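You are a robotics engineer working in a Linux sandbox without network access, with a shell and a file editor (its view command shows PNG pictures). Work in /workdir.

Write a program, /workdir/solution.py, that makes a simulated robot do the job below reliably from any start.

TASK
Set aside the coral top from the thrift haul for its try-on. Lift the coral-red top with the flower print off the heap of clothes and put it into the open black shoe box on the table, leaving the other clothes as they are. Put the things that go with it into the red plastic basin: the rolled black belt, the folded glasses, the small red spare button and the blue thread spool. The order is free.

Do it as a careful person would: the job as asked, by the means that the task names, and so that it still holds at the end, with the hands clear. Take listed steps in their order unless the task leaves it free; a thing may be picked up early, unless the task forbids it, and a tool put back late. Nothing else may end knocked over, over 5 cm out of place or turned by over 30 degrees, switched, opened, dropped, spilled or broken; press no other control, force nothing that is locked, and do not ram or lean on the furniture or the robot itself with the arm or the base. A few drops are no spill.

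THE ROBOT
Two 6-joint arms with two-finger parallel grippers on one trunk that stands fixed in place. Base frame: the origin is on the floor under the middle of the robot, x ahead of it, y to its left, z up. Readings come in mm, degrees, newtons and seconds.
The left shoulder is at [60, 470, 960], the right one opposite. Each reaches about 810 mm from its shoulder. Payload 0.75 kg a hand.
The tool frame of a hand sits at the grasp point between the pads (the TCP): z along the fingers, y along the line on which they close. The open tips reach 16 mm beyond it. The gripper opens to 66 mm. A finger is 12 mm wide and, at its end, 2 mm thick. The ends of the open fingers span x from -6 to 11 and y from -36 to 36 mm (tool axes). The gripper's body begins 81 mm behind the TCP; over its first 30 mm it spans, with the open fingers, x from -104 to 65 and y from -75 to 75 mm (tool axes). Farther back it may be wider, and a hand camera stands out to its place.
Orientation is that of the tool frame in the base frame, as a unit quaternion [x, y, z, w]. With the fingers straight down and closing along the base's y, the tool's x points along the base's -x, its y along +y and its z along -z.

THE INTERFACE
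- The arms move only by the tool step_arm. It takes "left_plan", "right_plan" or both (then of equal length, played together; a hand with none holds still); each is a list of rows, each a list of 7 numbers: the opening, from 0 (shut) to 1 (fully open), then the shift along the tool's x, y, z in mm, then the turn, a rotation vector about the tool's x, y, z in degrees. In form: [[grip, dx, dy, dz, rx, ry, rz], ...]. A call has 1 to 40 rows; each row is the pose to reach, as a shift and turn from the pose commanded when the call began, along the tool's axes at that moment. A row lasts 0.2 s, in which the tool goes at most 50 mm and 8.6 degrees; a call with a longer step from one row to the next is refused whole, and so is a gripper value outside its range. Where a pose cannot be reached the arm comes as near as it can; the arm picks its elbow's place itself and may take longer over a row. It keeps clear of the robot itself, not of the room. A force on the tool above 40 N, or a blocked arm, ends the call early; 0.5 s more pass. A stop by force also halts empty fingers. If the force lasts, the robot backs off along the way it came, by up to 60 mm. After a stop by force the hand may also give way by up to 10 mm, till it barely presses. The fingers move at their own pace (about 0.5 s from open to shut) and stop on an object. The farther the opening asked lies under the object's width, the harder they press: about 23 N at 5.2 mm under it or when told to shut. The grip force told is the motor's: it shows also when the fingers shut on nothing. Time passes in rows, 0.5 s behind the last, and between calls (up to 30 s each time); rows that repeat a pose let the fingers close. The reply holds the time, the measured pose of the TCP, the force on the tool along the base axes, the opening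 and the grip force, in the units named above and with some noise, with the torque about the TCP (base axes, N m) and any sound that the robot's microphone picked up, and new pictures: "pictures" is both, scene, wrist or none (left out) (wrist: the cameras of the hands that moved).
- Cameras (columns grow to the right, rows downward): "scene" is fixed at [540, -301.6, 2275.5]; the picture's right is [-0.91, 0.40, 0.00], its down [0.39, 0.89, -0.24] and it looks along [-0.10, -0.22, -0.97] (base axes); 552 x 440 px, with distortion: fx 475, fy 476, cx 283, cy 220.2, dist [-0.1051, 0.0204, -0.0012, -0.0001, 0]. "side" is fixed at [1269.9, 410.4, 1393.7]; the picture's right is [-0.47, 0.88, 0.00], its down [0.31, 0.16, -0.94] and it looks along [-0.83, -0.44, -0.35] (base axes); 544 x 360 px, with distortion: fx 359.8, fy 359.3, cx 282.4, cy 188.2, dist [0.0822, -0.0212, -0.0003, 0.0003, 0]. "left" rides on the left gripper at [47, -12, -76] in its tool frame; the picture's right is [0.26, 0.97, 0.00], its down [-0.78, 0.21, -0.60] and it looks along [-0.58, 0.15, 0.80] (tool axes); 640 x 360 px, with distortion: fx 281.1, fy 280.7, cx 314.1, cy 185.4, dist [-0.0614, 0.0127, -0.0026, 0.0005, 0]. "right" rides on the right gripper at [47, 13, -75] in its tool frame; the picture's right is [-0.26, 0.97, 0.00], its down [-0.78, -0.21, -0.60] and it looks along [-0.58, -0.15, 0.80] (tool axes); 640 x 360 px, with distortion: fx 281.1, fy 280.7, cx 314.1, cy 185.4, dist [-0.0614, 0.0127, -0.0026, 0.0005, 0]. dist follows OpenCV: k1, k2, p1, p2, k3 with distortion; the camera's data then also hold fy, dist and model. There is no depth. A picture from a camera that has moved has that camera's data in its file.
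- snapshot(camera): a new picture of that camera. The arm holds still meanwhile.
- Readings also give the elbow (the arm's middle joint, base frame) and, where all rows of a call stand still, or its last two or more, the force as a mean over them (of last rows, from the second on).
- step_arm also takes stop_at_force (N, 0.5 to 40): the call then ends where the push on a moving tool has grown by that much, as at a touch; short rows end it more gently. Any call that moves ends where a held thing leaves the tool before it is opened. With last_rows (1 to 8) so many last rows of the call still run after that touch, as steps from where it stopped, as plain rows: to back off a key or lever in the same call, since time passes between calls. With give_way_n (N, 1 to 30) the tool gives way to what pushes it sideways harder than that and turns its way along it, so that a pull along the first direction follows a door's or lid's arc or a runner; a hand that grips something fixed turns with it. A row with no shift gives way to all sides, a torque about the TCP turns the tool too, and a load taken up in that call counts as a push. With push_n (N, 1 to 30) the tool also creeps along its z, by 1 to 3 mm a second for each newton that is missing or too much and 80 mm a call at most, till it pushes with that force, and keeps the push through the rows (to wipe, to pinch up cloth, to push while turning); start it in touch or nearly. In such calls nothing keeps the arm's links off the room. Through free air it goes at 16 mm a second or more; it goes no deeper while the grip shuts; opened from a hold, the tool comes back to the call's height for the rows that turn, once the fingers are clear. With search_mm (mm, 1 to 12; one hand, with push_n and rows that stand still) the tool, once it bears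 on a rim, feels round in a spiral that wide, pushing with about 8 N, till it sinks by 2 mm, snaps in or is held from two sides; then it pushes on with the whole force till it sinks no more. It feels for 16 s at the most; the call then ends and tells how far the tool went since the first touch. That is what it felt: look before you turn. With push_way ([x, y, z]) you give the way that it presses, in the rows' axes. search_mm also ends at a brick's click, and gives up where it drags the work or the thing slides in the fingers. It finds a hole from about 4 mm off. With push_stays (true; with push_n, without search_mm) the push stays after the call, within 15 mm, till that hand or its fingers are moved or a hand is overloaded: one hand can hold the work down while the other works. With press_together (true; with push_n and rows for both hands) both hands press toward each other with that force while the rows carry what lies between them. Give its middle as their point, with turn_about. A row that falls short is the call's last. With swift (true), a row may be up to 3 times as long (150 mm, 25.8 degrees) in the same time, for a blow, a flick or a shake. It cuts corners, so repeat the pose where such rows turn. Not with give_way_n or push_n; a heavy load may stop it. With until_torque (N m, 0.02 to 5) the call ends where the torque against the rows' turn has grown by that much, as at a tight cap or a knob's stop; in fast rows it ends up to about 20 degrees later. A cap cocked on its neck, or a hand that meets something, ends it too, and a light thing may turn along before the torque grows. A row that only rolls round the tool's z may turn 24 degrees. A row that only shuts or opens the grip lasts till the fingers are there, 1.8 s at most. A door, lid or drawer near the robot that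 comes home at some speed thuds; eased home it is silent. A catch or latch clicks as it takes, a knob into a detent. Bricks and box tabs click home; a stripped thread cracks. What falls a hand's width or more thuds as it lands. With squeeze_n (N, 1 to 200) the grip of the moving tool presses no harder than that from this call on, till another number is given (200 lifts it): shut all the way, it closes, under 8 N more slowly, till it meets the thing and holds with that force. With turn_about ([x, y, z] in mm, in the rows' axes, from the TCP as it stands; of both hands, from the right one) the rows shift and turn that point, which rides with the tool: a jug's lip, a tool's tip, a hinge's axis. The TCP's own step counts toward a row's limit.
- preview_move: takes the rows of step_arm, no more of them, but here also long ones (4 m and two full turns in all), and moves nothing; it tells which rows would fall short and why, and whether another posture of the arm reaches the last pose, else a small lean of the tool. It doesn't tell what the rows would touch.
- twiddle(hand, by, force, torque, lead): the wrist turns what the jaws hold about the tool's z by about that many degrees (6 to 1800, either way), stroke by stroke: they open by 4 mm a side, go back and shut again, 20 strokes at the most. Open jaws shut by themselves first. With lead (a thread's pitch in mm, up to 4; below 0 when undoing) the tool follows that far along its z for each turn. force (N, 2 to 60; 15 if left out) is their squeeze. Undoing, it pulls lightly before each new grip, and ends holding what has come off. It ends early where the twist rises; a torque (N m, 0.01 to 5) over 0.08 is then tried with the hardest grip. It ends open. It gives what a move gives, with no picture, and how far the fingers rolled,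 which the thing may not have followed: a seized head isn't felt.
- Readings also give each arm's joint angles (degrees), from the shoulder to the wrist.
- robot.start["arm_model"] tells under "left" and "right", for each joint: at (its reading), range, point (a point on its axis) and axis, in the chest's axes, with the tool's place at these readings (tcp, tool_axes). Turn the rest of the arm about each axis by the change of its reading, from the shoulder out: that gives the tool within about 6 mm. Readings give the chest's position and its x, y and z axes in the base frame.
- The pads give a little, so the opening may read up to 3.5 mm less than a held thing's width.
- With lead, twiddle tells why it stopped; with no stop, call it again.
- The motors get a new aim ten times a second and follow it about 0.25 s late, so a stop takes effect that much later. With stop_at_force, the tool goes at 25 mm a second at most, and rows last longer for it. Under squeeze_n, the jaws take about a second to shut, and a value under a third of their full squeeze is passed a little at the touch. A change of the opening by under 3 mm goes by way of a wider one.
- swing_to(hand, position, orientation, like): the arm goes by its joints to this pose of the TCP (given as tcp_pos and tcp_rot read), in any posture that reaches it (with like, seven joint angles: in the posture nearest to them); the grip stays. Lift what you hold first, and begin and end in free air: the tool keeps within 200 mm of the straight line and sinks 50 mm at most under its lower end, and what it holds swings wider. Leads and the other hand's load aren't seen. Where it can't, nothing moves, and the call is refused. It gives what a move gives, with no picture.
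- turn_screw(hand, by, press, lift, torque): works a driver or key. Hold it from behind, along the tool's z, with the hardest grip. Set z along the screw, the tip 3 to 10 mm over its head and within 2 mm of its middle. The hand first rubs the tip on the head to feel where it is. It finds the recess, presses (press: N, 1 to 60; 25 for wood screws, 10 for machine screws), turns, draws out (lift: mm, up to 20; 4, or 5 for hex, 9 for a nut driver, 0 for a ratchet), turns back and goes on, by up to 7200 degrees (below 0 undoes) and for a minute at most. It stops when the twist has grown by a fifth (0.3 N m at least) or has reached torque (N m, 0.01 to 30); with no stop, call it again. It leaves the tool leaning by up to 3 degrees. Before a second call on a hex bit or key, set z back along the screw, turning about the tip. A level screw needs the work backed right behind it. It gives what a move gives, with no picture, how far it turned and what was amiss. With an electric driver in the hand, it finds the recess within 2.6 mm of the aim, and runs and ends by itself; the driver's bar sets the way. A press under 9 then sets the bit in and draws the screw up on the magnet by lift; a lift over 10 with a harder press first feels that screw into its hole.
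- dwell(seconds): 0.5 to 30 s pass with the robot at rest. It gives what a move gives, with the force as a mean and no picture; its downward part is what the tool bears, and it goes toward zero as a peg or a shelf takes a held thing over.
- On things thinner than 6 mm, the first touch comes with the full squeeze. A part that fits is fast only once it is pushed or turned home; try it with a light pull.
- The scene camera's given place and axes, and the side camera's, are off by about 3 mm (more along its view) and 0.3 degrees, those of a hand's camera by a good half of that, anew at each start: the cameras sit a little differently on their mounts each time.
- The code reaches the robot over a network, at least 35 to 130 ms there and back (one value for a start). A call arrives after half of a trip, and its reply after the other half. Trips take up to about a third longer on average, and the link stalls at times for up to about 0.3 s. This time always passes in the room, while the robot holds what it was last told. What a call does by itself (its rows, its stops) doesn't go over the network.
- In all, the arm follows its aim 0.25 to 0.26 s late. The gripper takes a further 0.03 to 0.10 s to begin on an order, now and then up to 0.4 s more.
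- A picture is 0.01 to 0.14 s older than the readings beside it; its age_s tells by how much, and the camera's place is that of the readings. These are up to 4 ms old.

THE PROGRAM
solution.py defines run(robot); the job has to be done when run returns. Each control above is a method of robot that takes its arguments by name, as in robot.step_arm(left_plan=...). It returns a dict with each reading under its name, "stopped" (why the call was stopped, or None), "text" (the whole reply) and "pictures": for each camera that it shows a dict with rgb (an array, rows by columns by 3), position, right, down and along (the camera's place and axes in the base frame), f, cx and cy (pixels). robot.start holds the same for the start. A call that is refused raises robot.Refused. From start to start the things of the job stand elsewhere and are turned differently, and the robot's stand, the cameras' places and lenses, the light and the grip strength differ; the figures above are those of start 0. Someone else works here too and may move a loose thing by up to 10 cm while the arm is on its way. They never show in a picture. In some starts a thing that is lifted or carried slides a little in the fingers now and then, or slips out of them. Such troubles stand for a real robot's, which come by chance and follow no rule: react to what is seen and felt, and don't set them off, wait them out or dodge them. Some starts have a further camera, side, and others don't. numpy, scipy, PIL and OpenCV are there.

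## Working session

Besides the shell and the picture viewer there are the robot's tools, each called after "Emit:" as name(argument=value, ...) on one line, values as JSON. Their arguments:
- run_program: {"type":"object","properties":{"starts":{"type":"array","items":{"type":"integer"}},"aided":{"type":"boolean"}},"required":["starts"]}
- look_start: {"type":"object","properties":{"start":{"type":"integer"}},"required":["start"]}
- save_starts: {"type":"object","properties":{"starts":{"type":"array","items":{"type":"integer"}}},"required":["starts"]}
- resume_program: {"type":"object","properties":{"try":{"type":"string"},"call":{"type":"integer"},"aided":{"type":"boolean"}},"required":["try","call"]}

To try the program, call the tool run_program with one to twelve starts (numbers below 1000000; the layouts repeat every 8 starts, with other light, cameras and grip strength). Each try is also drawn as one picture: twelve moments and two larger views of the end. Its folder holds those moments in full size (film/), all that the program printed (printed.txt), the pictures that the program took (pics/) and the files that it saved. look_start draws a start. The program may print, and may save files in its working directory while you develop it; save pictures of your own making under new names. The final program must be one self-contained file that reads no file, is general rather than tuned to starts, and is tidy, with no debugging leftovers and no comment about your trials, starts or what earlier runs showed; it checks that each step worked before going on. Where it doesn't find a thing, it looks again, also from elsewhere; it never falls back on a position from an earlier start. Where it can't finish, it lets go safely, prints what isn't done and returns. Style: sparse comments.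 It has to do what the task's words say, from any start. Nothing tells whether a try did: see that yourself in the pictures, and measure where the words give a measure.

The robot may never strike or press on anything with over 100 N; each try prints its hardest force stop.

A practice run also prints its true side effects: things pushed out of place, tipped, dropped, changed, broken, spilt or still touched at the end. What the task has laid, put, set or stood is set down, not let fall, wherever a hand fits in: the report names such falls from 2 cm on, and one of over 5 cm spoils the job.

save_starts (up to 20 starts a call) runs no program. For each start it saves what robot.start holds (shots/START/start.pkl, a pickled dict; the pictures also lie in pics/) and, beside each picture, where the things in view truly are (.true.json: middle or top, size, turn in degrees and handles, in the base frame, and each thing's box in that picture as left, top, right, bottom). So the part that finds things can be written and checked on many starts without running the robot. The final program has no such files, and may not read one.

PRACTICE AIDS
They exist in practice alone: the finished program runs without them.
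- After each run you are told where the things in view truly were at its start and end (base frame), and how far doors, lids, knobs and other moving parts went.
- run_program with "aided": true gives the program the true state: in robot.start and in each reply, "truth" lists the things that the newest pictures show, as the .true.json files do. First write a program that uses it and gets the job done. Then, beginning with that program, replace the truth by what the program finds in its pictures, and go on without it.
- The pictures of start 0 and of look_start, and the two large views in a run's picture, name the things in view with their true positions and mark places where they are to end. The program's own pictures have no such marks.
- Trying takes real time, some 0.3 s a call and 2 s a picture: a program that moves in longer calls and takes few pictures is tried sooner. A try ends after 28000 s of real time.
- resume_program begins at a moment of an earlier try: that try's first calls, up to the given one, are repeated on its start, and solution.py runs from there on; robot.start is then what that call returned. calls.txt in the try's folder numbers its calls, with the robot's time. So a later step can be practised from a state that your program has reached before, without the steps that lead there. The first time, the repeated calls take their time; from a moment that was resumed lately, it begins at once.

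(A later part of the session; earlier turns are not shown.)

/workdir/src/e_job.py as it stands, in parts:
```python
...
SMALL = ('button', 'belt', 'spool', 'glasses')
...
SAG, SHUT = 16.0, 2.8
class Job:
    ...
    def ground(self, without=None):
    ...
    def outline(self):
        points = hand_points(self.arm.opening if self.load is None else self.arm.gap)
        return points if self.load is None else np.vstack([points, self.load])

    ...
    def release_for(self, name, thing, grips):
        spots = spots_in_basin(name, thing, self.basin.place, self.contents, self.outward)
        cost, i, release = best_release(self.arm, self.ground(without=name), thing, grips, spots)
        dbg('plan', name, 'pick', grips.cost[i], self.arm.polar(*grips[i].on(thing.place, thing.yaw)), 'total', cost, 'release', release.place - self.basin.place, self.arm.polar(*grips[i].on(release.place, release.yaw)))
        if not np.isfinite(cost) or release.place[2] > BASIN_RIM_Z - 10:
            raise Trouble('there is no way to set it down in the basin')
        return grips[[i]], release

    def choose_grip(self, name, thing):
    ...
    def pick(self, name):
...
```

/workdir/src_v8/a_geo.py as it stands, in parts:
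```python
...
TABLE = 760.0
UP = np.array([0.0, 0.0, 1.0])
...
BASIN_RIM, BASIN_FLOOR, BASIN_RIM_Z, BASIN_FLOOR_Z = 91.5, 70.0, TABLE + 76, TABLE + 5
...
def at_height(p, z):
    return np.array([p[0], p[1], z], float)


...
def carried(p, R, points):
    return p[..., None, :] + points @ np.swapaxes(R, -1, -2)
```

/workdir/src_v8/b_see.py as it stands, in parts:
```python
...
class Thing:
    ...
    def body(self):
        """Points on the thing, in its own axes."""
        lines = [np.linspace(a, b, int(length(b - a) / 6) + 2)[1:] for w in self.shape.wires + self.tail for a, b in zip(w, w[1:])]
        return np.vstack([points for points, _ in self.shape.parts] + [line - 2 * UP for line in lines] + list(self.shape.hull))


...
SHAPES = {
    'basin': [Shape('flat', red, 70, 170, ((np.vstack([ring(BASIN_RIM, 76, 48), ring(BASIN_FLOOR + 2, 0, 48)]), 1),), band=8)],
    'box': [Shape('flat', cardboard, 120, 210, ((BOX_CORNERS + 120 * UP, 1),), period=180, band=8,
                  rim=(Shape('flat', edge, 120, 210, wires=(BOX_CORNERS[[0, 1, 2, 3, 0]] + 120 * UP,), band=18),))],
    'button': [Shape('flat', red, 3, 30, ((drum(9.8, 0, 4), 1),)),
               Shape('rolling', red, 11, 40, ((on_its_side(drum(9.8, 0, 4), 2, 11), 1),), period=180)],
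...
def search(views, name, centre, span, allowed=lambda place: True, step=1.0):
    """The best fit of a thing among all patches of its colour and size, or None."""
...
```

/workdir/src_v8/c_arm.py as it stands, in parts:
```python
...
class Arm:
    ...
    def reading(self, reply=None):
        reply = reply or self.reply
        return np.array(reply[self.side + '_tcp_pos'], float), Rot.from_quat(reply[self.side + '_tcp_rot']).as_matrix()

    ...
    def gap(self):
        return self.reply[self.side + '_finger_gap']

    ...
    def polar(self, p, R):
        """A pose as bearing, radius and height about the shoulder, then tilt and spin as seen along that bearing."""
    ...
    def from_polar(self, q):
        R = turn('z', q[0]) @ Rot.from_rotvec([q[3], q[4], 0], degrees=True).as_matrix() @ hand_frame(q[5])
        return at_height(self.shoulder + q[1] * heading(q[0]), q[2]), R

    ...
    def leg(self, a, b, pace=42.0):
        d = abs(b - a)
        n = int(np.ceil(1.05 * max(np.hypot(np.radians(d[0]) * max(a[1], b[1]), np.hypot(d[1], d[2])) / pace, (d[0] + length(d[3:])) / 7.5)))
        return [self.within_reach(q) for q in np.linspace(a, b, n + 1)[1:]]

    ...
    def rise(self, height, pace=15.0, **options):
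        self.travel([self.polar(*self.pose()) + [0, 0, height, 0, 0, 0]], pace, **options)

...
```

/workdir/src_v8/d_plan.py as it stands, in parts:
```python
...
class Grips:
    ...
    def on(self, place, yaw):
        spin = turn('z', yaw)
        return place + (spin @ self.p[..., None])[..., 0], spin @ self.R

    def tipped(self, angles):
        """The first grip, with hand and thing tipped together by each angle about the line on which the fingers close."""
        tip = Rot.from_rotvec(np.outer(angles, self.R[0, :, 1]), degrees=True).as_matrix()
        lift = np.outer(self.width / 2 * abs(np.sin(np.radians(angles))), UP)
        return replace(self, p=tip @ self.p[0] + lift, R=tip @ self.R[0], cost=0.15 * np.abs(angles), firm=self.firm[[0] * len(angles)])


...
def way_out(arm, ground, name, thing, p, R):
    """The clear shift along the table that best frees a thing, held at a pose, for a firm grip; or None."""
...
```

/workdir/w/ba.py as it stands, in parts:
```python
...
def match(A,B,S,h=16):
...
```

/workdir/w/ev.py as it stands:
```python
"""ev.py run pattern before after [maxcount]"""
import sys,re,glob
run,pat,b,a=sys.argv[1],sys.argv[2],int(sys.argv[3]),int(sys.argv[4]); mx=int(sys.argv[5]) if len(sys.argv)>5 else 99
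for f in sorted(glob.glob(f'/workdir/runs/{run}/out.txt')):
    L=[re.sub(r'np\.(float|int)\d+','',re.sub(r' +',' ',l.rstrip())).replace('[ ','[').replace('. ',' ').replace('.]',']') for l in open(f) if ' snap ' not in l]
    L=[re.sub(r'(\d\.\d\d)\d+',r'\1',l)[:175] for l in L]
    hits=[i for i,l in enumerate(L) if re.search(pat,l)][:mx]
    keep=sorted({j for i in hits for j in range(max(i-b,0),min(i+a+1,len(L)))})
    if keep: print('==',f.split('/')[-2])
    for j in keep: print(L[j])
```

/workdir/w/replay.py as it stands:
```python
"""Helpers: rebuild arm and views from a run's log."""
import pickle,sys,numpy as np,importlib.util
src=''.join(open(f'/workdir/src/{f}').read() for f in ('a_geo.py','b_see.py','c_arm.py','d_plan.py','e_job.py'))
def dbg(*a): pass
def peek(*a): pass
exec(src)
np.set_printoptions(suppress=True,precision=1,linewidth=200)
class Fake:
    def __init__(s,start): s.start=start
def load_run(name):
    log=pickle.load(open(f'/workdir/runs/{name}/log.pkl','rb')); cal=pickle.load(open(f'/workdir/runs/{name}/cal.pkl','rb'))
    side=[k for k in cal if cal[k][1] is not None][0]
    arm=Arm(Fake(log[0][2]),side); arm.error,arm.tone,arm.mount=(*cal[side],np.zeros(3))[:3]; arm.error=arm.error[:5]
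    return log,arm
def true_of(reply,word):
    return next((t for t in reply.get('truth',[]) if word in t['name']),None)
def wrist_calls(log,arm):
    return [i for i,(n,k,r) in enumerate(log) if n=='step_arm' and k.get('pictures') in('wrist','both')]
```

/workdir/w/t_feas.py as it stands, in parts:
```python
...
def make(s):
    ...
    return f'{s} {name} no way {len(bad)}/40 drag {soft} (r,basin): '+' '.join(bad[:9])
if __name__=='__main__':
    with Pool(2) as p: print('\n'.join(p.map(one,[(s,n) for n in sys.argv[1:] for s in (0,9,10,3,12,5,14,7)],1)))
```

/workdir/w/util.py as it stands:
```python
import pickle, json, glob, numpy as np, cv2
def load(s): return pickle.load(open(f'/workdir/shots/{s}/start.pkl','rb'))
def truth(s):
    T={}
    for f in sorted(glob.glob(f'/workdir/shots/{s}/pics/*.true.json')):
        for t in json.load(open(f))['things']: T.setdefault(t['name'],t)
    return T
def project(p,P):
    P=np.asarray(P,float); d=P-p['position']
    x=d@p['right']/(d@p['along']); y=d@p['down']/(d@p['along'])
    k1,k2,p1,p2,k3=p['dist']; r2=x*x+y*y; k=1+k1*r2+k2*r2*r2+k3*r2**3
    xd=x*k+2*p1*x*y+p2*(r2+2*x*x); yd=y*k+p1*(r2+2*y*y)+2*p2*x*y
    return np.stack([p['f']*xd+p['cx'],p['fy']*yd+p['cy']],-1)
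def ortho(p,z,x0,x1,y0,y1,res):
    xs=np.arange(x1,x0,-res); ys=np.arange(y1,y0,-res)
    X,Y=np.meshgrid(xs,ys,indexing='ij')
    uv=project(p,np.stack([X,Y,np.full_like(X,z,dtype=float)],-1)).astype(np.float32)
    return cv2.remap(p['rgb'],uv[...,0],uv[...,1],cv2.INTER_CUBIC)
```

Emit:
run_program(starts=[215,216,221,223,224,229,231,217,218,220], aided=true)

```text
start 215: the program ran to its end; ended at 348 s after 217 calls; force stops 0; side effects: none; picture: runs/027_start215/film.png
truly, at the start (base frame, mm): rolled belt middle [582.0, -432.0, 779.0], turned -24.0 degrees; red plastic basin middle [573.0, -743.0, 798.0], turned -135.0 degrees; folded glasses middle [460.0, -530.0, 781.0], turned 136.0 degrees; button middle [655.0, -637.0, 762.0], turned 33.0 degrees; thread spool middle [664.0, -520.0, 781.0], turned 166.0 degrees; coral print fleece top middle [44.0, -1079.0, 850.0], its own corners (two of the hem, then the upper outer ends) [[209.0, -1053.0, 842.0], [213.0, -1072.0, 830.0], [159.0, -1101.0, 851.0], [155.0, -1085.0, 853.0]], the middle of its top edge [48.0, -1196.0, 816.0], 33% lying open; shoe box middle [334.0, -714.0, 820.0], turned -136.0 degrees
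truly, at the end (base frame, mm): rolled belt middle [575.0, -765.0, 785.0], turned -3.0 degrees; red plastic basin middle [573.0, -743.0, 798.0], turned -135.0 degrees; folded glasses middle [565.0, -747.0, 820.0], turned 148.0 degrees; button middle [571.0, -783.0, 766.0], turned -69.0 degrees; thread spool middle [578.0, -702.0, 785.0], turned -104.0 degrees; coral print fleece top middle [322.0, -736.0, 795.0], its own corners (two of the hem, then the upper outer ends) [[477.0, -691.0, 782.0], [422.0, -695.0, 767.0], [391.0, -706.0, 772.0], [391.0, -697.0, 773.0]], the middle of its top edge [266.0, -769.0, 770.0], 25% lying open; shoe box middle [337.0, -713.0, 820.0], turned -136.0 degrees
glasses: stopped in row 11 (right hand): the held thing left the tool; the commanded pose is now the measured one
Done.

start 216: the program ran to its end; ended at 266 s after 154 calls; force stops 0; side effects: none; picture: runs/027_start216/film.png
truly, at the start (base frame, mm): rolled belt middle [618.0, -369.0, 779.0], turned -38.0 degrees; red plastic basin middle [573.0, -743.0, 798.0], turned -135.0 degrees; folded glasses middle [542.0, -523.0, 781.0], turned -128.0 degrees; button middle [659.0, -653.0, 762.0], turned 99.0 degrees; thread spool middle [674.0, -583.0, 781.0], turned -72.0 degrees; coral print fleece top middle [44.0, -1079.0, 850.0], its own corners (two of the hem, then the upper outer ends) [[209.0, -1053.0, 842.0], [213.0, -1072.0, 830.0], [159.0, -1101.0, 851.0], [155.0, -1085.0, 853.0]], the middle of its top edge [48.0, -1196.0, 816.0], 33% lying open; shoe box middle [334.0, -714.0, 820.0], turned -136.0 degrees
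truly, at the end (base frame, mm): rolled belt middle [552.0, -736.0, 783.0], turned 77.0 degrees; red plastic basin middle [571.0, -743.0, 798.0], turned -135.0 degrees; folded glasses middle [564.0, -748.0, 821.0], turned -82.0 degrees; button middle [610.0, -741.0, 766.0], turned -170.0 degrees; thread spool middle [604.0, -713.0, 785.0], turned -32.0 degrees; coral print fleece top middle [333.0, -738.0, 799.0], its own corners (two of the hem, then the upper outer ends) [[480.0, -699.0, 778.0], [430.0, -686.0, 767.0], [393.0, -701.0, 771.0], [388.0, -691.0, 771.0]], the middle of its top edge [278.0, -770.0, 769.0], 23% lying open; shoe box middle [337.0, -712.0, 820.0], turned -136.0 degrees
Done.

start 221: the program ran to its end; ended at 1439 s after 648 calls; force stops 0; side effects: glasses on the floor; picture: runs/027_start221/film.png
truly, at the start (base frame, mm): rolled belt middle [670.0, -415.0, 779.0], turned -133.0 degrees; red plastic basin middle [573.0, -743.0, 798.0], turned -135.0 degrees; folded glasses middle [463.0, -460.0, 781.0], turned -148.0 degrees; button middle [523.0, -615.0, 762.0], turned -93.0 degrees; thread spool middle [640.0, -568.0, 781.0], turned 60.0 degrees; coral print fleece top middle [44.0, -1079.0, 850.0], its own corners (two of the hem, then the upper outer ends) [[209.0, -1053.0, 842.0], [213.0, -1072.0, 830.0], [159.0, -1101.0, 851.0], [155.0, -1085.0, 853.0]], the middle of its top edge [48.0, -1196.0, 816.0], 33% lying open; shoe box middle [335.0, -714.0, 820.0], turned -136.0 degrees
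truly, at the end (base frame, mm): rolled belt middle [547.0, -743.0, 783.0], turned 105.0 degrees; red plastic basin middle [569.0, -742.0, 798.0], turned -135.0 degrees; folded glasses middle [753.0, -161.0, 14.0], turned -107.0 degrees; button middle [608.0, -741.0, 766.0], turned -116.0 degrees; thread spool middle [586.0, -697.0, 785.0], turned 141.0 degrees; coral print fleece top middle [330.0, -745.0, 802.0], its own corners (two of the hem, then the upper outer ends) [[431.0, -692.0, 767.0], [407.0, -703.0, 768.0], [365.0, -705.0, 768.0], [353.0, -685.0, 768.0]], the middle of its top edge [255.0, -789.0, 776.0], 21% lying open; shoe box middle [335.0, -711.0, 820.0], turned -136.0 degrees
glasses: stopped in row 7 (right hand): the held thing left the tool; the commanded pose is now the measured one
glasses: it is nowhere to be seen
glasses: it is nowhere to be seen
glasses: it is nowhere to be seen
glasses: it is nowhere to be seen
glasses: it is nowhere to be seen
glasses: it is nowhere to be seen
glasses: it is nowhere to be seen
glasses: it is nowhere to be seen
glasses: it is nowhere to be seen
glasses: it is nowhere to be seen
glasses: it is nowhere to be seen
Not done: the glasses into the basin.

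start 223: the program ran to its end; ended at 340 s after 213 calls; force stops 0; side effects: none; picture: runs/027_start223/film.png
truly, at the start (base frame, mm): rolled belt middle [582.0, -432.0, 779.0], turned -24.0 degrees; red plastic basin middle [573.0, -743.0, 798.0], turned -135.0 degrees; folded glasses middle [460.0, -530.0, 781.0], turned 136.0 degrees; button middle [656.0, -637.0, 762.0], turned 33.0 degrees; thread spool middle [664.0, -520.0, 781.0], turned 166.0 degrees; coral print fleece top middle [44.0, -1079.0, 850.0], its own corners (two of the hem, then the upper outer ends) [[209.0, -1053.0, 842.0], [213.0, -1072.0, 830.0], [159.0, -1101.0, 851.0], [155.0, -1085.0, 853.0]], the middle of its top edge [48.0, -1196.0, 816.0], 33% lying open; shoe box middle [335.0, -714.0, 820.0], turned -136.0 degrees
truly, at the end (base frame, mm): rolled belt middle [594.0, -735.0, 783.0], turned -72.0 degrees; red plastic basin middle [574.0, -741.0, 798.0], turned -136.0 degrees; folded glasses middle [577.0, -737.0, 821.0], turned 151.0 degrees; button middle [570.0, -782.0, 766.0], turned -20.0 degrees; thread spool middle [538.0, -771.0, 785.0], turned 36.0 degrees; coral print fleece top middle [335.0, -734.0, 799.0], its own corners (two of the hem, then the upper outer ends) [[476.0, -703.0, 767.0], [436.0, -687.0, 767.0], [389.0, -694.0, 771.0], [382.0, -683.0, 770.0]], the middle of its top edge [283.0, -777.0, 770.0], 23% lying open; shoe box middle [337.0, -712.0, 820.0], turned -136.0 degrees
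button: it has moved
Done.

start 224: the program ran to its end; ended at 281 s after 166 calls; force stops 0; side effects: none; picture: runs/027_start224/film.png
truly, at the start (base frame, mm): rolled belt middle [618.0, -369.0, 779.0], turned -38.0 degrees; red plastic basin middle [573.0, -743.0, 798.0], turned -135.0 degrees; folded glasses middle [542.0, -523.0, 781.0], turned -128.0 degrees; button middle [659.0, -653.0, 762.0], turned 99.0 degrees; thread spool middle [674.0, -583.0, 781.0], turned -72.0 degrees; coral print fleece top middle [44.0, -1079.0, 850.0], its own corners (two of the hem, then the upper outer ends) [[209.0, -1053.0, 842.0], [213.0, -1072.0, 830.0], [159.0, -1101.0, 851.0], [155.0, -1085.0, 853.0]], the middle of its top edge [48.0, -1196.0, 816.0], 33% lying open; shoe box middle [335.0, -714.0, 820.0], turned -136.0 degrees
truly, at the end (base frame, mm): rolled belt middle [549.0, -748.0, 783.0], turned 108.0 degrees; red plastic basin middle [571.0, -744.0, 798.0], turned -136.0 degrees; folded glasses middle [585.0, -726.0, 814.0], turned 143.0 degrees; button middle [608.0, -741.0, 766.0], turned -167.0 degrees; thread spool middle [608.0, -706.0, 785.0], turned -16.0 degrees; coral print fleece top middle [320.0, -731.0, 795.0], its own corners (two of the hem, then the upper outer ends) [[475.0, -697.0, 767.0], [432.0, -711.0, 768.0], [384.0, -710.0, 768.0], [374.0, -697.0, 768.0]], the middle of its top edge [261.0, -767.0, 770.0], 26% lying open; shoe box middle [337.0, -712.0, 820.0], turned -136.0 degrees
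glasses: it has moved
Done.

start 229: the program ran to its end; ended at 290 s after 172 calls; force stops 0; side effects: none; picture: runs/027_start229/film.png
truly, at the start (base frame, mm): rolled belt middle [670.0, -415.0, 779.0], turned -133.0 degrees; red plastic basin middle [573.0, -743.0, 798.0], turned -135.0 degrees; folded glasses middle [463.0, -460.0, 781.0], turned -148.0 degrees; button middle [523.0, -615.0, 762.0], turned -93.0 degrees; thread spool middle [640.0, -568.0, 781.0], turned 60.0 degrees; coral print fleece top middle [44.0, -1079.0, 850.0], its own corners (two of the hem, then the upper outer ends) [[209.0, -1053.0, 842.0], [213.0, -1072.0, 830.0], [159.0, -1101.0, 851.0], [155.0, -1085.0, 853.0]], the middle of its top edge [48.0, -1196.0, 816.0], 33% lying open; shoe box middle [335.0, -714.0, 820.0], turned -136.0 degrees
truly, at the end (base frame, mm): rolled belt middle [548.0, -746.0, 783.0], turned 112.0 degrees; red plastic basin middle [571.0, -741.0, 798.0], turned -135.0 degrees; folded glasses middle [569.0, -751.0, 821.0], turned 152.0 degrees; button middle [600.0, -715.0, 766.0], turned -74.0 degrees; thread spool middle [583.0, -696.0, 785.0], turned 130.0 degrees; coral print fleece top middle [329.0, -735.0, 806.0], its own corners (two of the hem, then the upper outer ends) [[462.0, -715.0, 767.0], [421.0, -692.0, 769.0], [386.0, -710.0, 772.0], [363.0, -689.0, 773.0]], the middle of its top edge [290.0, -755.0, 769.0], 23% lying open; shoe box middle [334.0, -713.0, 820.0], turned -136.0 degrees
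Done.

start 231: the program ran to its end; ended at 314 s after 198 calls; force stops 0; side effects: none; picture: runs/027_start231/film.png
truly, at the start (base frame, mm): rolled belt middle [582.0, -432.0, 779.0], turned -24.0 degrees; red plastic basin middle [573.0, -743.0, 798.0], turned -135.0 degrees; folded glasses middle [460.0, -530.0, 781.0], turned 136.0 degrees; button middle [655.0, -637.0, 762.0], turned 33.0 degrees; thread spool middle [664.0, -520.0, 781.0], turned 166.0 degrees; coral print fleece top middle [44.0, -1079.0, 850.0], its own corners (two of the hem, then the upper outer ends) [[209.0, -1053.0, 842.0], [213.0, -1072.0, 830.0], [159.0, -1101.0, 851.0], [155.0, -1085.0, 853.0]], the middle of its top edge [48.0, -1196.0, 816.0], 33% lying open; shoe box middle [334.0, -714.0, 820.0], turned -136.0 degrees
truly, at the end (base frame, mm): rolled belt middle [596.0, -739.0, 785.0], turned -69.0 degrees; red plastic basin middle [576.0, -741.0, 798.0], turned -135.0 degrees; folded glasses middle [566.0, -746.0, 821.0], turned 139.0 degrees; button middle [612.0, -717.0, 766.0], turned 3.0 degrees; thread spool middle [551.0, -782.0, 785.0], turned 76.0 degrees; coral print fleece top middle [325.0, -729.0, 798.0], its own corners (two of the hem, then the upper outer ends) [[477.0, -702.0, 777.0], [426.0, -682.0, 768.0], [392.0, -703.0, 771.0], [387.0, -687.0, 774.0]], the middle of its top edge [267.0, -769.0, 773.0], 24% lying open; shoe box middle [338.0, -712.0, 823.0], turned -136.0 degrees
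Done.

start 217: the program ran to its end; ended at 263 s after 154 calls; force stops 0; side effects: none; picture: runs/027_start217/film.png
truly, at the start (base frame, mm): rolled belt middle [451.0, 739.0, 779.0], turned 119.0 degrees; red plastic basin middle [630.0, 480.0, 798.0], turned -90.0 degrees; folded glasses middle [400.0, 560.0, 781.0], turned 0.0 degrees; button middle [433.0, 640.0, 762.0], turned 0.0 degrees; thread spool middle [685.0, 719.0, 781.0], turned -166.0 degrees; coral print fleece top middle [494.0, -132.0, 850.0], its own corners (two of the hem, then the upper outer ends) [[592.0, 3.0, 842.0], [608.0, -8.0, 830.0], [591.0, -66.0, 851.0], [577.0, -58.0, 853.0]], the middle of its top edge [580.0, -212.0, 816.0], 33% lying open; shoe box middle [441.0, 332.0, 820.0], turned -91.0 degrees; white sleeveless blouse middle [466.0, -179.0, 778.0], its own corners (two of the hem, then the upper outer ends) [[645.0, 10.0, 761.0], [286.0, -31.0, 719.0], [313.0, -44.0, 784.0], [596.0, -19.0, 771.0]], the middle of its top edge [453.0, -56.0, 789.0], 56% lying open; navy vest top middle [456.0, -160.0, 772.0], its own corners (two of the hem, then the upper outer ends) [[274.0, -237.0, 684.0], [593.0, -330.0, 709.0], [557.0, -329.0, 762.0], [283.0, -231.0, 746.0]], the middle of its top edge [422.0, -262.0, 770.0], 58% lying open; taupe knitted tank middle [514.0, -127.0, 804.0], its own corners (two of the hem, then the upper outer ends) [[403.0, -258.0, 780.0], [411.0, -269.0, 794.0], [460.0, -238.0, 804.0], [448.0, -227.0, 807.0]], the middle of its top edge [590.0, -209.0, 823.0], 34% lying open; denim shorts middle [484.0, -105.0, 822.0], its own corners (two of the hem, then the upper outer ends) [[339.0, -230.0, 790.0], [334.0, -226.0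, 791.0], [432.0, 26.0, 805.0], [434.0, 26.0, 799.0]], the middle of its top edge [596.0, 20.0, 801.0], 51% lying open; yellow halter top middle [386.0, -74.0, 792.0], its own corners [[279.0, -43.0, 631.0], [275.0, -84.0, 631.0], [537.0, -214.0, 821.0], [557.0, 29.0, 844.0]], 99% lying open
truly, at the end (base frame, mm): rolled belt middle [641.0, 462.0, 785.0], turned 35.0 degrees; red plastic basin middle [629.0, 478.0, 798.0], turned -90.0 degrees; folded glasses middle [629.0, 466.0, 823.0], turned 0.0 degrees; button middle [652.0, 444.0, 766.0], turned 88.0 degrees; thread spool middle [648.0, 516.0, 785.0], turned -115.0 degrees; coral print fleece top middle [438.0, 356.0, 803.0], its own corners (two of the hem, then the upper outer ends) [[465.0, 484.0, 791.0], [458.0, 474.0, 766.0], [451.0, 449.0, 773.0], [394.0, 428.0, 793.0]], the middle of its top edge [459.0, 340.0, 769.0], 23% lying open; shoe box middle [442.0, 335.0, 820.0], turned -91.0 degrees; white sleeveless blouse middle [466.0, -180.0, 778.0], its own corners (two of the hem, then the upper outer ends) [[645.0, 10.0, 761.0], [286.0, -32.0, 719.0], [312.0, -45.0, 784.0], [596.0, -20.0, 771.0]], the middle of its top edge [453.0, -57.0, 789.0], 56% lying open; navy vest top middle [456.0, -160.0, 772.0], its own corners (two of the hem, then the upper outer ends) [[274.0, -236.0, 683.0], [593.0, -329.0, 708.0], [557.0, -330.0, 762.0], [283.0, -230.0, 746.0]], the middle of its top edge [422.0, -262.0, 770.0], 58% lying open; taupe knitted tank middle [515.0, -129.0, 806.0], its own corners (two of the hem, then the upper outer ends) [[403.0, -260.0, 780.0], [411.0, -271.0, 794.0], [460.0, -240.0, 805.0], [449.0, -230.0, 808.0]], the middle of its top edge [588.0, -211.0, 826.0], 33% lying open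; denim shorts middle [484.0, -107.0, 824.0], its own corners (two of the hem, then the upper outer ends) [[338.0, -231.0, 789.0], [334.0, -227.0, 791.0], [432.0, 24.0, 807.0], [433.0, 24.0, 801.0]], the middle of its top edge [595.0, 18.0, 803.0], 51% lying open; yellow halter top middle [385.0, -76.0, 793.0], its own corners [[280.0, -42.0, 631.0], [275.0, -84.0, 631.0], [536.0, -215.0, 824.0], [554.0, 26.0, 846.0]], 97% lying open
Done.

start 218: the program ran to its end; ended at 261 s after 153 calls; force stops 0; side effects: none; picture: runs/027_start218/film.png
truly, at the start (base frame, mm): rolled belt middle [403.0, 705.0, 779.0], turned -155.0 degrees; red plastic basin middle [580.0, 430.0, 798.0], turned -90.0 degrees; folded glasses middle [350.0, 510.0, 781.0], turned 0.0 degrees; button middle [543.0, 608.0, 762.0], turned -79.0 degrees; thread spool middle [592.0, 606.0, 781.0], turned -99.0 degrees; coral print fleece top middle [444.0, -182.0, 850.0], its own corners (two of the hem, then the upper outer ends) [[542.0, -47.0, 842.0], [558.0, -58.0, 830.0], [541.0, -116.0, 851.0], [527.0, -108.0, 853.0]], the middle of its top edge [530.0, -262.0, 816.0], 33% lying open; shoe box middle [391.0, 282.0, 820.0], turned -91.0 degrees; white sleeveless blouse middle [416.0, -229.0, 778.0], its own corners (two of the hem, then the upper outer ends) [[595.0, -40.0, 761.0], [236.0, -81.0, 719.0], [263.0, -94.0, 784.0], [546.0, -69.0, 771.0]], the middle of its top edge [403.0, -106.0, 789.0], 56% lying open; navy vest top middle [406.0, -210.0, 772.0], its own corners (two of the hem, then the upper outer ends) [[224.0, -287.0, 684.0], [543.0, -380.0, 709.0], [507.0, -379.0, 762.0], [233.0, -281.0, 746.0]], the middle of its top edge [372.0,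 -312.0, 770.0], 58% lying open; taupe knitted tank middle [464.0, -177.0, 804.0], its own corners (two of the hem, then the upper outer ends) [[353.0, -308.0, 780.0], [361.0, -319.0, 794.0], [410.0, -288.0, 804.0], [398.0, -277.0, 807.0]], the middle of its top edge [540.0, -259.0, 823.0], 34% lying open; denim shorts middle [434.0, -155.0, 822.0], its own corners (two of the hem, then the upper outer ends) [[289.0, -280.0, 790.0], [284.0, -276.0, 791.0], [382.0, -24.0, 805.0], [384.0, -24.0, 799.0]], the middle of its top edge [546.0, -30.0, 801.0], 51% lying open; yellow halter top middle [336.0, -124.0, 792.0], its own corners [[229.0, -93.0, 631.0], [225.0, -134.0, 631.0], [487.0, -264.0, 821.0], [507.0, -21.0, 844.0]], 99% lying open
truly, at the end (base frame, mm): rolled belt middle [591.0, 413.0, 783.0], turned 30.0 degrees; red plastic basin middle [580.0, 430.0, 798.0], turned -90.0 degrees; folded glasses middle [579.0, 421.0, 822.0], turned -2.0 degrees; button middle [610.0, 453.0, 766.0], turned -49.0 degrees; thread spool middle [578.0, 471.0, 785.0], turned -9.0 degrees; coral print fleece top middle [395.0, 306.0, 802.0], its own corners (two of the hem, then the upper outer ends) [[484.0, 385.0, 779.0], [403.0, 432.0, 768.0], [382.0, 405.0, 795.0], [363.0, 324.0, 776.0]], the middle of its top edge [398.0, 292.0, 769.0], 23% lying open; shoe box middle [392.0, 285.0, 821.0], turned -91.0 degrees; white sleeveless blouse middle [416.0, -230.0, 778.0], its own corners (two of the hem, then the upper outer ends) [[595.0, -40.0, 761.0], [236.0, -82.0, 719.0], [261.0, -95.0, 784.0], [546.0, -69.0, 771.0]], the middle of its top edge [403.0, -106.0, 789.0], 56% lying open; navy vest top middle [406.0, -210.0, 772.0], its own corners (two of the hem, then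 the upper outer ends) [[224.0, -286.0, 683.0], [543.0, -379.0, 708.0], [507.0, -379.0, 762.0], [233.0, -281.0, 746.0]], the middle of its top edge [372.0, -312.0, 770.0], 58% lying open; taupe knitted tank middle [465.0, -178.0, 806.0], its own corners (two of the hem, then the upper outer ends) [[353.0, -309.0, 780.0], [361.0, -320.0, 794.0], [410.0, -289.0, 805.0], [399.0, -279.0, 808.0]], the middle of its top edge [538.0, -261.0, 826.0], 33% lying open; denim shorts middle [434.0, -157.0, 824.0], its own corners (two of the hem, then the upper outer ends) [[288.0, -280.0, 790.0], [284.0, -277.0, 791.0], [382.0, -26.0, 807.0], [383.0, -26.0, 801.0]], the middle of its top edge [545.0, -31.0, 802.0], 51% lying open; yellow halter top middle [331.0, -123.0, 792.0], its own corners [[230.0, -92.0, 629.0], [225.0, -134.0, 630.0], [487.0, -248.0, 826.0], [493.0, -17.0, 848.0]], 92% lying open
Done.

start 220: the program ran to its end; ended at 278 s after 161 calls; force stops 0; side effects: none; picture: runs/027_start220/film.png
truly, at the start (base frame, mm): rolled belt middle [443.0, 727.0, 779.0], turned 94.0 degrees; red plastic basin middle [630.0, 480.0, 798.0], turned -90.0 degrees; folded glasses middle [400.0, 560.0, 781.0], turned 0.0 degrees; button middle [535.0, 629.0, 762.0], turned 142.0 degrees; thread spool middle [641.0, 704.0, 781.0], turned 20.0 degrees; coral print fleece top middle [494.0, -132.0, 850.0], its own corners (two of the hem, then the upper outer ends) [[592.0, 3.0, 842.0], [608.0, -8.0, 830.0], [591.0, -66.0, 851.0], [577.0, -58.0, 853.0]], the middle of its top edge [580.0, -212.0, 816.0], 33% lying open; shoe box middle [441.0, 332.0, 820.0], turned -91.0 degrees; white sleeveless blouse middle [466.0, -179.0, 778.0],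 its own corners (two of the hem, then the upper outer ends) [[645.0, 10.0, 761.0], [286.0, -31.0, 719.0], [313.0, -44.0, 784.0], [596.0, -19.0, 771.0]], the middle of its top edge [453.0, -56.0, 789.0], 56% lying open; navy vest top middle [456.0, -160.0, 772.0], its own corners (two of the hem, then the upper outer ends) [[274.0, -237.0, 684.0], [593.0, -330.0, 709.0], [557.0, -329.0, 762.0], [283.0, -231.0, 746.0]], the middle of its top edge [422.0, -262.0, 770.0], 58% lying open; taupe knitted tank middle [514.0, -127.0, 804.0], its own corners (two of the hem, then the upper outer ends) [[403.0, -258.0, 780.0], [411.0, -269.0, 794.0], [460.0, -238.0, 804.0], [448.0, -227.0, 807.0]], the middle of its top edge [590.0, -209.0, 823.0], 34% lying open; denim shorts middle [484.0, -105.0, 822.0], its own corners (two of the hem, then the upper outer ends) [[339.0, -230.0, 790.0], [334.0, -226.0, 791.0], [432.0, 26.0, 805.0], [434.0, 26.0, 799.0]], the middle of its top edge [596.0, 20.0, 801.0], 51% lying open; yellow halter top middle [386.0, -74.0, 792.0], its own corners [[279.0, -43.0, 631.0], [275.0, -84.0, 631.0], [537.0, -214.0, 821.0], [557.0, 29.0, 844.0]], 99% lying open
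truly, at the end (base frame, mm): rolled belt middle [643.0, 464.0, 785.0], turned 40.0 degrees; red plastic basin middle [630.0, 478.0, 798.0], turned -90.0 degrees; folded glasses middle [629.0, 466.0, 823.0], turned 9.0 degrees; button middle [651.0, 444.0, 766.0], turned 84.0 degrees; thread spool middle [644.0, 521.0, 785.0], turned 81.0 degrees; coral print fleece top middle [448.0, 357.0, 801.0], its own corners (two of the hem, then the upper outer ends) [[524.0, 481.0, 784.0], [441.0, 461.0, 767.0], [439.0, 456.0, 777.0], [407.0, 393.0, 778.0]], the middle of its top edge [449.0, 338.0, 768.0], 23% lying open; shoe box middle [442.0, 333.0, 820.0], turned -91.0 degrees
Done.
```

```bash
cd /workdir && python3 w/ev.py '027_start221' 'glasses: stopped' 20 6 1 | cut -c1-240; python3 w/ev.py '027_start215' 'glasses: stopped' 32 8 1 | cut -c1-240
```

```text
== 027_start221
box still [-0.1 1.7 0 ] 0.42 1.89
basin still [-3.8 0.6 0 ] 0.69 1.16
inspect glasses [461.6 -459.7 760 ] 211.5 flat 0.60 1.87
plan glasses pick 0.95 [1.6 403.3 785.2 2.5 -4.3 29.9] total 40.99 release [-2.9 -3.4 42.6] [-28.6 579.2 827.8 -1.8 -4.7 -21.4]
 #127 n11 t208 p=464,-458,841 miss=0.3,0.6,-0.8 lag=2,0,4 F=1,-1,6 g=66.1/0
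check [1.4 0.8 0 ] 0.63 0.79 24
 #128 n3 t209 p=466,-459,830 miss=3.1,-0.2,0.9 lag=4,0,5 F=1,-0,6 g=66.1/0
 #129 n3 t210 p=463,-459,820 miss=-0.2,-0.5,0.5 lag=3,-0,5 F=2,-1,6 g=66.1/0
 #130 n3 t212 p=464,-458,808 miss=1.0,0.1,0.2 lag=3,-0,5 F=2,-0,7 g=66.1/0
 #131 n3 t213 p=464,-457,797 miss=0.6,1.7,-0.0 lag=2,2,5 F=0,1,6 g=66.1/0
 #132 n3 t214 p=462,-458,785 miss=-1.0,0.6,-0.7 lag=-0,2,4 F=-8,0,6 g=66.1/0
check [2.2 0.9 0 ] 0.60 0.86 8
at grip [-1 0.6 -0.7]
 PEEK before grip glasses:[463, -460, 781] y-148.0 t0 z[760.0, 801.0]
 #135 n1 t216 p=464,-459,784 miss= lag=1,1,3 F=-1,-0,8 g=41.2/3
 PEEK gripped glasses:[461, -459, 784] y-148.0 t13 z[759.0, 810.0]
 #137 n6 t218 p=462,-459,828 miss=-1.4,-0.6,-1.5 lag=-6,1,-13 F=2,-0,-11 g=40.3/9
 PEEK lifted glasses:[460, -459, 827] y-148.0 t12 z[802.0, 853.0]
plan glasses pick 0.95 [1.6 402.7 784.5 2.5 -4.3 29.9] total 40.99 release [-2.9 -3.4 42.6] [-28.6 578.8 827.1 -1.8 -4.7 -21.4]
 #139 n23 t220 p=464,-462,930 miss=-104.2,285.2,45.2 lag=-102,288,47 F=6,-1,3 g=19.9/0 STOP stopped in row 7 (right hand): the held thing left the tool; the commanded pose is 
glasses: stopped in row 7 (right hand): the held thing left the tool; the commanded pose is now the measured one
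 #140 n1 t222 p=464,-461,929 miss= lag=-0,0,-0 F=7,-1,3 g=33.6/0
 #141 n5 t223 p=462,-460,957 miss=-1.8,0.8,-3.1 lag=-2,1,-14 F=1,1,-8 g=33.6/0
 #142 n0 t224 p=455,-461,957 miss= lag= F=15,-1,-2 g=33.6/0
 #143 n2 t225 p=452,-460,964 miss=-3.1,0.2,-3.6 lag=-2,0,-18 F=2,-1,-9 g=33.6/0
 #144 n9 t227 p=378,-445,904 miss=-0.4,-2.1,-1.5 lag=-1,-1,-10 F=15,0,-2 g=65.5/0
 #145 n8 t230 p=437,-484,900 miss=-2.1,-1.9,-4.9 lag=-4,-1,-5 F=-13,1,-0 g=65.5/0
== 027_start215
 PEEK before grip glasses:[460, -530, 781] y136.0 t0 z[760.0, 801.0]
 #136 n1 t219 p=470,-529,791 miss= lag=2,-1,4 F=-1,1,9 g=47.7/10
 PEEK gripped glasses:[463, -529, 781] y136.0 t0 z[760.0, 801.0]
shift [41.9 16.5 0 ]
 #138 n9 t221 p=514,-514,797 miss=1.9,-1.6,4.8 lag=0,-2,5 F=-16,-3,8 g=34.3/9
 #139 n2 t222 p=514,-514,797 miss=2.4,-1.3,4.7 lag=3,-3,9 F=-10,-2,13 g=33.9/9
 #140 n2 t223 p=515,-514,797 miss=2.6,-1.1,4.5 lag=5,-4,14 F=1,-2,17 g=33.7/10
 PEEK dragged glasses:[504, -516, 781] y135.0 t0 z[760.0, 801.0]
 #142 n1 t224 p=511,-511,787 miss= lag=2,-2,4 F=6,-0,8 g=66.0/1
 #143 n9 t226 p=511,-509,845 miss=0.7,2.2,-1.8 lag=-4,0,-19 F=0,-0,-8 g=65.6/0
 #144 n13 t230 p=422,-485,906 miss=1.0,0.8,0.9 lag=1,1,-9 F=15,0,-2 g=65.6/0
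 #145 n6 t232 p=477,-532,905 miss=0.2,0.1,0.1 lag=-1,1,-0 F=-14,3,-1 g=65.6/0
box still [0 2 0] 0.37 1.72
basin still [-0 -1.1 0 ] 0.60 1.33
inspect glasses [503.7 -517 760 ] 135.0 flat 0.57 1.95
plan glasses pick 1.08 [-6.2 447.6 785.2 -3.1 -3.9 -38.8] total 44.20 release [-4 -8.8 46.4] [-28.7 586.3 831.6 -0.1 -5 -1.3]
 #147 n12 t235 p=506,-519,842 miss=1.2,-0.6,0.9 lag=3,-0,4 F=2,-0,6 g=65.6/0
check [0.3 -0.6 0 ] 0.65 0.78 24
 #148 n3 t236 p=505,-519,830 miss=0.1,0.2,-0.7 lag=3,-0,3 F=2,-2,5 g=65.6/0
 #149 n3 t237 p=504,-518,819 miss=-0.3,0.7,0.5 lag=2,0,4 F=2,-0,7 g=65.6/0
 #150 n3 t239 p=505,-518,808 miss=0.5,0.7,-0.3 lag=3,1,3 F=2,-1,6 g=65.6/0
 #151 n3 t240 p=504,-518,796 miss=-0.4,0.6,-0.2 lag=3,2,3 F=2,-1,6 g=65.6/0
 #152 n3 t241 p=505,-518,786 miss=-0.2,0.5,0.5 lag=3,2,4 F=2,1,6 g=65.6/0
check [-1.3 0.6 0 ] 0.64 0.83 8
at grip [-0.2 0.5 0.5]
 PEEK before grip glasses:[501, -517, 781] y134.0 t0 z[760.0, 801.0]
 #155 n1 t243 p=503,-518,784 miss= lag=2,2,1 F=-1,1,5 g=45.1/10
 PEEK gripped glasses:[502, -516, 781] y134.0 t0 z[760.0, 801.0]
 #157 n6 t245 p=502,-519,826 miss=-1.2,-0.8,-2.8 lag=-6,2,-18 F=1,0,-11 g=42.7/10
 PEEK lifted glasses:[501, -517, 821] y135.0 t6 z[798.0, 844.0]
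plan glasses pick 1.08 [-6.2 446.9 785.7 -3.1 -3.9 -38.8] total 44.20 release [-4 -8.8 46.4] [-28.7 585.8 832.2 -0.1 -5 -1.3]
 #159 n20 t248 p=533,-572,921 miss=-41.2,179.6,34.8 lag=-36,181,36 F=19,-2,-1 g=24.6/0 STOP stopped in row 11 (right hand): the held thing left the tool; the commanded pose is
glasses: stopped in row 11 (right hand): the held thing left the tool; the commanded pose is now the measured one
 #160 n1 t249 p=532,-571,921 miss= lag=-0,1,0 F=17,-3,-1 g=38.5/0
 #161 n5 t250 p=530,-570,973 miss=-2.3,0.5,13.2 lag=-2,2,-4 F=4,-2,-7 g=38.5/0
 #162 n0 t251 p=524,-570,971 miss= lag= F=15,-2,-0 g=38.5/0
 #163 n2 t252 p=521,-569,976 miss=-2.7,0.8,-5.2 lag=-1,-0,-23 F=-0,-0,-8 g=38.5/0
 #164 n12 t255 p=452,-535,912 miss=-1.7,-0.5,-2.2 lag=-1,-1,-0 F=1,-1,7 g=65.6/0
 #165 n11 t258 p=502,-585,910 miss=-1.1,0.8,-3.9 lag=-0,1,-2 F=1,1,5 g=65.6/0
box still [0.7 2.7 0 ] 0.34 1.41
basin still [0.3 -1 0 ] 0.60 1.72
```

```bash
cd /workdir && cat > w/carry_h.py <<'EOF'
# heights of the carries in logged runs: highest commanded TCP height over the lifted pose
import sys,glob,re; sys.path.insert(0,'/workdir/w')
from replay import *
import collections
res=collections.defaultdict(list)
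for d in sorted(glob.glob(sys.argv[1])):
    L=open(d+'/out.txt').read().split('\n'); log,arm=load_run(d[5:])
    lay=int(d.split('start')[1])%8
    for i,l in enumerate(L):
        m=re.match(r'   PEEK lifted (button|belt|spool|glasses):',l)
        if not m: continue
        n=int(re.search(r'#(\d+)',L[i-1]).group(1))
        z0=log[n-3][2][arm.side+'_tcp_pos'][2]
        k=n+1; kw=log[k][1]; rows=kw.get(arm.side+'_plan')
        if rows is None: continue
        p,R=arm.reading(log[n-1][2])
        z=[(p+R@np.array(r[1:4]))[2] for r in rows]
        res[lay,m.group(1)].append((round(max(z)-z0),len(rows)))
for k in sorted(res): print(k,res[k])
EOF
python3 w/carry_h.py 'runs/02[67]_start*'
```

```text
(0, 'belt') [(101, 20), (150, 40), (147, 39), (148, 40)]
(0, 'button') [(107, 21), (104, 24), (105, 22), (104, 22)]
(0, 'glasses') [(148, 26), (146, 21), (151, 25), (147, 25)]
(0, 'spool') [(103, 20), (103, 12), (105, 15), (107, 19)]
(1, 'belt') [(144, 40), (100, 19)]
(1, 'button') [(102, 18), (101, 27)]
(1, 'glasses') [(146, 19), (145, 20)]
(1, 'spool') [(103, 23), (100, 19)]
(2, 'belt') [(99, 21), (99, 31)]
(2, 'button') [(100, 25), (101, 16)]
(2, 'glasses') [(143, 20), (99, 20)]
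(2, 'spool') [(102, 18), (102, 23)]
(4, 'belt') [(100, 19), (100, 19)]
(4, 'button') [(101, 24), (103, 15)]
(4, 'glasses') [(100, 20), (145, 20)]
(4, 'spool') [(104, 22), (102, 19)]
(5, 'belt') [(140, 29), (145, 30), (144, 29), (141, 30)]
(5, 'button') [(104, 13), (104, 13), (104, 13), (103, 13)]
(5, 'glasses') [(146, 23), (144, 23), (145, 23), (145, 23)]
(5, 'spool') [(100, 25), (101, 19), (104, 21), (108, 20)]
(6, 'belt') [(99, 27)]
(6, 'button') [(101, 14)]
(6, 'glasses') [(145, 17)]
(6, 'spool') [(104, 20)]
(7, 'belt') [(101, 17), (101, 29), (100, 29), (100, 17), (100, 17)]
(7, 'button') [(104, 10), (103, 10), (104, 21), (102, 13), (107, 10)]
(7, 'glasses') [(143, 19), (105, 31), (146, 20), (144, 22), (146, 19), (144, 20)]
(7, 'spool') [(103, 18), (104, 20), (104, 23), (106, 24), (105, 17)]
```

```bash
cd /workdir && cat > w/t_prof.py <<'EOF'
from t_feas import *
np.set_printoptions(precision=0,suppress=True,linewidth=250)
def plan(s, order=SMALL):
    job=make(s); arm=job.arm
    for name in order:
        if name not in job.lying: continue
        t=job.lying[name]
        if name=='belt': t=replace(t,tail=SHAPES['buckle'][0].wires); job.lying[name]=t
        grip=job.choose_grip(name,t)
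        if not grip.firm[0]:
            sh=way_out(arm,job.ground(name),name,t,*grip[0].on(t.place,t.yaw))
            if sh is not None:
                t=replace(t,place=t.place+sh); job.lying[name]=t; grip=job.choose_grip(name,t)
        p0,R0=grip[0].on(t.place,t.yaw)
        job.held,job.load,job.lying[name]=(t,grip),(t.body()-grip.p[0])@grip.R[0],None
        arm.reply={**arm.reply,arm.side+'_finger_gap':grip.width}
        grips=grip.tipped(np.arange(-40,41,5)) if name=='button' else grip
        g,rel=job.release_for(name,t,grips); p,R=g[0].on(rel.place,rel.yaw)
        yield job,name,p0,R0,p+(BASIN_RIM_Z+SAG+8-rel.place[2])*UP,R
        job.contents[name]=replace(rel,place=at_height(rel.place,BASIN_FLOOR_Z)); job.held=job.load=None
if __name__=='__main__':
  for s in (0,5,7,9,12):
    for job,name,p0,R0,p,R in plan(s):
        if name not in('belt','glasses'): continue
        arm=job.arm; ground=job.ground(); first,last=arm.polar(p0,R0),arm.polar(p,R); first[2]=last[2]=TABLE+140
        print(s,name,first,last)
        for between in ([],[np.r_[first[0],last[1:]]]):
            way=[first,*between,last]
            poses=[arm.from_polar(first)]+[pose for a,b in zip(way,way[1:]) for pose in arm.leg(a,b,15)]
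            pts=carried(*map(np.array,zip(*poses)),job.outline())
            for m in (18,10):
                print('   ',m,' '.join('%d'%x for x in first[2]+ground.rise(pts,m)-p0[2]))
EOF
cd w && python3 t_prof.py
```

```text
0 belt [  7. 568. 900.  -0.  -5.  -0.] [-29. 588. 900.   1.  -5.  11.]
    18 0 0 0 0 0 35 35 35 35 35 43 43 43 43 43 43 50 76 76 76 76 76 76 76 76 76 45
    10 0 0 0 0 0 0 35 35 35 35 35 43 43 43 43 43 43 57 76 76 76 76 76 76 76 64 16
    18 0 0 0 0 0 0 0 0 35 35 35 35 35 43 43 43 43 43 50 76 76 76 76 76 76 76 76 76 45
    10 0 0 0 0 0 0 0 0 0 35 35 35 35 43 43 43 43 43 43 57 76 76 76 76 76 76 76 66 16
0 glasses [ -6. 486. 900.   4.  -3.  58.] [-27. 583. 900.  -0.  -5.  -3.]
    18 0 0 0 0 0 30 31 121 121 121 121 121 121 121 121 121 121 121
    10 0 0 0 0 0 0 30 45 121 121 121 121 121 121 121 121 121 48
    18 0 0 0 0 0 0 0 0 0 0 0 0 0 0 31 60 67 76 76 76 121 122 122 121 121
    10 0 0 0 0 0 0 0 0 0 0 0 0 0 0 10 45 67 67 76 76 76 76 76 71 48
5 belt [  7. 595. 900.   6.  -8.  40.] [-28. 599. 900.  -6.  -8. -35.]
    18 0 0 0 0 0 1 42 43 43 43 42 42 43 43 76 76 77 77 77 76 76 76 75 120 121 121 45
    10 0 0 0 0 0 1 1 43 43 42 24 24 43 43 75 76 76 77 77 76 76 76 74 66 49 30 15
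    18 0 0 0 1 1 1 1 1 0 0 0 0 0 0 0 0 0 43 43 43 43 43 43 43 43 76 76 76 76 76 76 76 76 76 75 121 121 45
    10 0 0 0 1 1 1 1 1 0 0 0 0 0 0 0 0 0 0 43 43 43 24 24 43 43 76 76 76 76 76 76 76 76 75 75 64 37 15
5 glasses [  2. 405. 900.   3.  -4.  30.] [-29. 583. 900.  -0.  -5.  -1.]
    18 0 0 0 0 0 0 0 30 30 30 30 121 121 121 121 121 121 121 121 121 121 121 121 121 121 121 76
    10 0 0 0 0 0 0 0 0 0 0 30 30 30 30 121 121 121 121 121 121 121 121 121 121 121 121 48
    18 0 0 0 0 0 0 0 0 0 0 0 0 0 0 0 0 0 0 0 0 0 0 0 17 38 67 67 76 76 122 121 122 122 121 122 76
    10 0 0 0 0 0 0 0 0 0 0 0 0 0 0 0 0 0 0 0 0 0 0 0 0 24 60 67 75 76 76 121 76 93 121 47 48
7 belt [  1. 520. 900.   0.  -0. -10.] [-29. 574. 900.   0.  -0. -19.]
    18 0 0 43 43 43 43 43 43 43 43 5 27 49 76 76 76 76 76 76 76 76 76 45
    10 0 0 0 43 43 43 0 43 43 0 0 12 34 57 76 76 76 76 76 76 76 65 16
    18 0 0 0 0 0 0 43 43 43 43 43 43 43 43 43 42 76 76 76 76 76 76 76 76 76 45
    10 0 0 0 0 0 0 43 43 43 43 43 43 43 43 43 27 57 76 76 76 76 76 76 76 66 16
7 glasses [ -6. 446. 900.  -3.  -4. -38.] [-27. 583. 900.  -0.  -5.  -3.]
    18 0 18 18 18 18 18 76 76 76 76 84 91 121 121 121 121 121 121 121
    10 0 0 0 0 18 18 18 76 76 72 66 77 84 121 121 121 121 121 48
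    18 0 0 0 0 0 0 0 0 0 0 0 0 0 0 0 10 38 67 67 76 76 121 121 121 121 121 121
    10 0 0 0 0 0 0 0 0 0 0 0 0 0 0 0 0 24 53 67 69 76 76 121 76 95 71 48
9 belt [ 37. 453. 900.   0.  -0.  52.] [  2. 570. 900.   0.  -0.   4.]
    18 0 0 0 0 0 0 0 0 0 0 0 0 0 0 76 76 76 76 76 76 76 76 76 76 75 57 47
    10 0 0 0 0 0 0 0 0 0 0 0 0 0 0 76 76 76 76 76 76 76 76 76 76 44 29 19
    18 0 0 0 0 0 0 0 0 0 0 0 0 0 0 0 0 0 0 0 0 0 0 76 76 76 76 76 76 76 76 76 76 76 65 47
    10 0 0 0 0 0 0 0 0 0 0 0 0 0 0 0 0 0 0 0 0 0 0 0 76 76 76 76 76 76 76 76 76 71 37 19
9 glasses [ 15. 355. 900. -17.   5. -15.] [  0. 572. 900. -18.  -3.  10.]
    18 0 0 0 0 0 0 76 76 122 122 122 122 122 122 122 122 122 122 122 122
    10 0 0 0 0 0 0 76 76 75 76 122 122 122 122 122 122 122 122 121 50
    18 0 0 0 0 0 0 0 0 0 0 0 4 28 36 52 52 52 76 76 76 76 76 76 76 76 76 122 122
    10 0 0 0 0 0 0 0 0 0 0 0 0 0 0 0 4 4 76 76 76 76 76 76 76 76 66 43 50
12 belt [ 37. 450. 900.   0.  -0.  27.] [  2. 570. 900.   0.  -0.   4.]
    18 0 0 0 0 0 0 0 0 0 0 0 0 0 0 76 76 76 76 76 76 76 76 76 76 76 69 53 47
    10 0 0 0 0 0 0 0 0 0 0 0 0 0 0 0 76 76 76 76 76 76 76 76 76 71 38 24 19
    18 0 0 0 0 0 0 0 0 0 0 0 0 0 0 0 43 43 43 43 43 43 43 76 76 76 76 76 76 76 76 76 76 76 65 47
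    10 0 0 0 0 0 0 0 0 0 0 0 0 0 0 0 0 43 43 43 43 43 43 43 76 76 76 76 76 76 76 76 76 70 37 19
12 glasses [ 15. 355. 900. -17.   5. -15.] [  0. 572. 900. -18.  -3.  10.]
    18 0 0 0 0 0 0 76 76 122 122 122 122 122 122 122 122 122 122 122 122
    10 0 0 0 0 0 0 76 76 75 76 122 122 122 122 122 122 122 122 121 51
    18 0 0 0 0 0 0 0 0 0 0 0 12 28 36 52 52 52 76 76 76 76 76 76 76 76 76 122 122
    10 0 0 0 0 0 0 0 0 0 0 0 0 0 0 0 4 4 76 76 76 76 76 76 76 76 66 43 51
```

```bash
cd /workdir && cat > w/gl_gap.py <<'EOF'
import glob,re,sys
for d in sorted(glob.glob(sys.argv[1])):
    try: L=open(d+'/out.txt').read().split('\n')
    except: continue
    for i,l in enumerate(L):
        if 'PEEK before grip glasses' in l:
            out=[]
            for x in L[i+1:i+24]:
                if x.startswith('shift'): out=None; break
                m=re.search(r' g=([\d./]+)',x)
                if m: out.append(m.group(1).split('/')[0]+('S' if 'STOP' in x else ''))
                m=re.search(r'PEEK (gripped|lifted|down) glasses.*? t(\d+)',x)
                if m: out.append('t'+m.group(2))
                if 'PEEK down' in x or 'STOP' in x: break
            if out:
                k=max(j for j in range(i) if L[j].startswith('plan glasses')); pick=re.search(r'\[(.*?)\]',L[k]).group(1).split()
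                print(d[5:].ljust(13),'tilt',pick[3],pick[4],'|',*out[:6],out[-2],out[-1])
EOF
python3 w/gl_gap.py 'runs/02[1-9]_start*'
```

```text
021_start36   tilt -17.4 4.6 | 36.6 t83 36.6 t84 36.6 36.6 36.6 t84
021_start37   tilt 2.5 -4.3 | 44.1 t5 41.2 t10 41.2 41.2 41.2 t10
021_start38   tilt -17.2 5.2 | 39.4 t0 39.4 t0 39.4 39.4 39.4 t0Traceback (most recent call last):
  File "/workdir/w/gl_gap.py", line 16, in <module>
    k=max(j for j in range(i) if L[j].startswith('plan glasses')); pick=re.search(r'\[(.*?)\]',L[k]).group(1).split()
ValueError: max() iterable argument is empty
```

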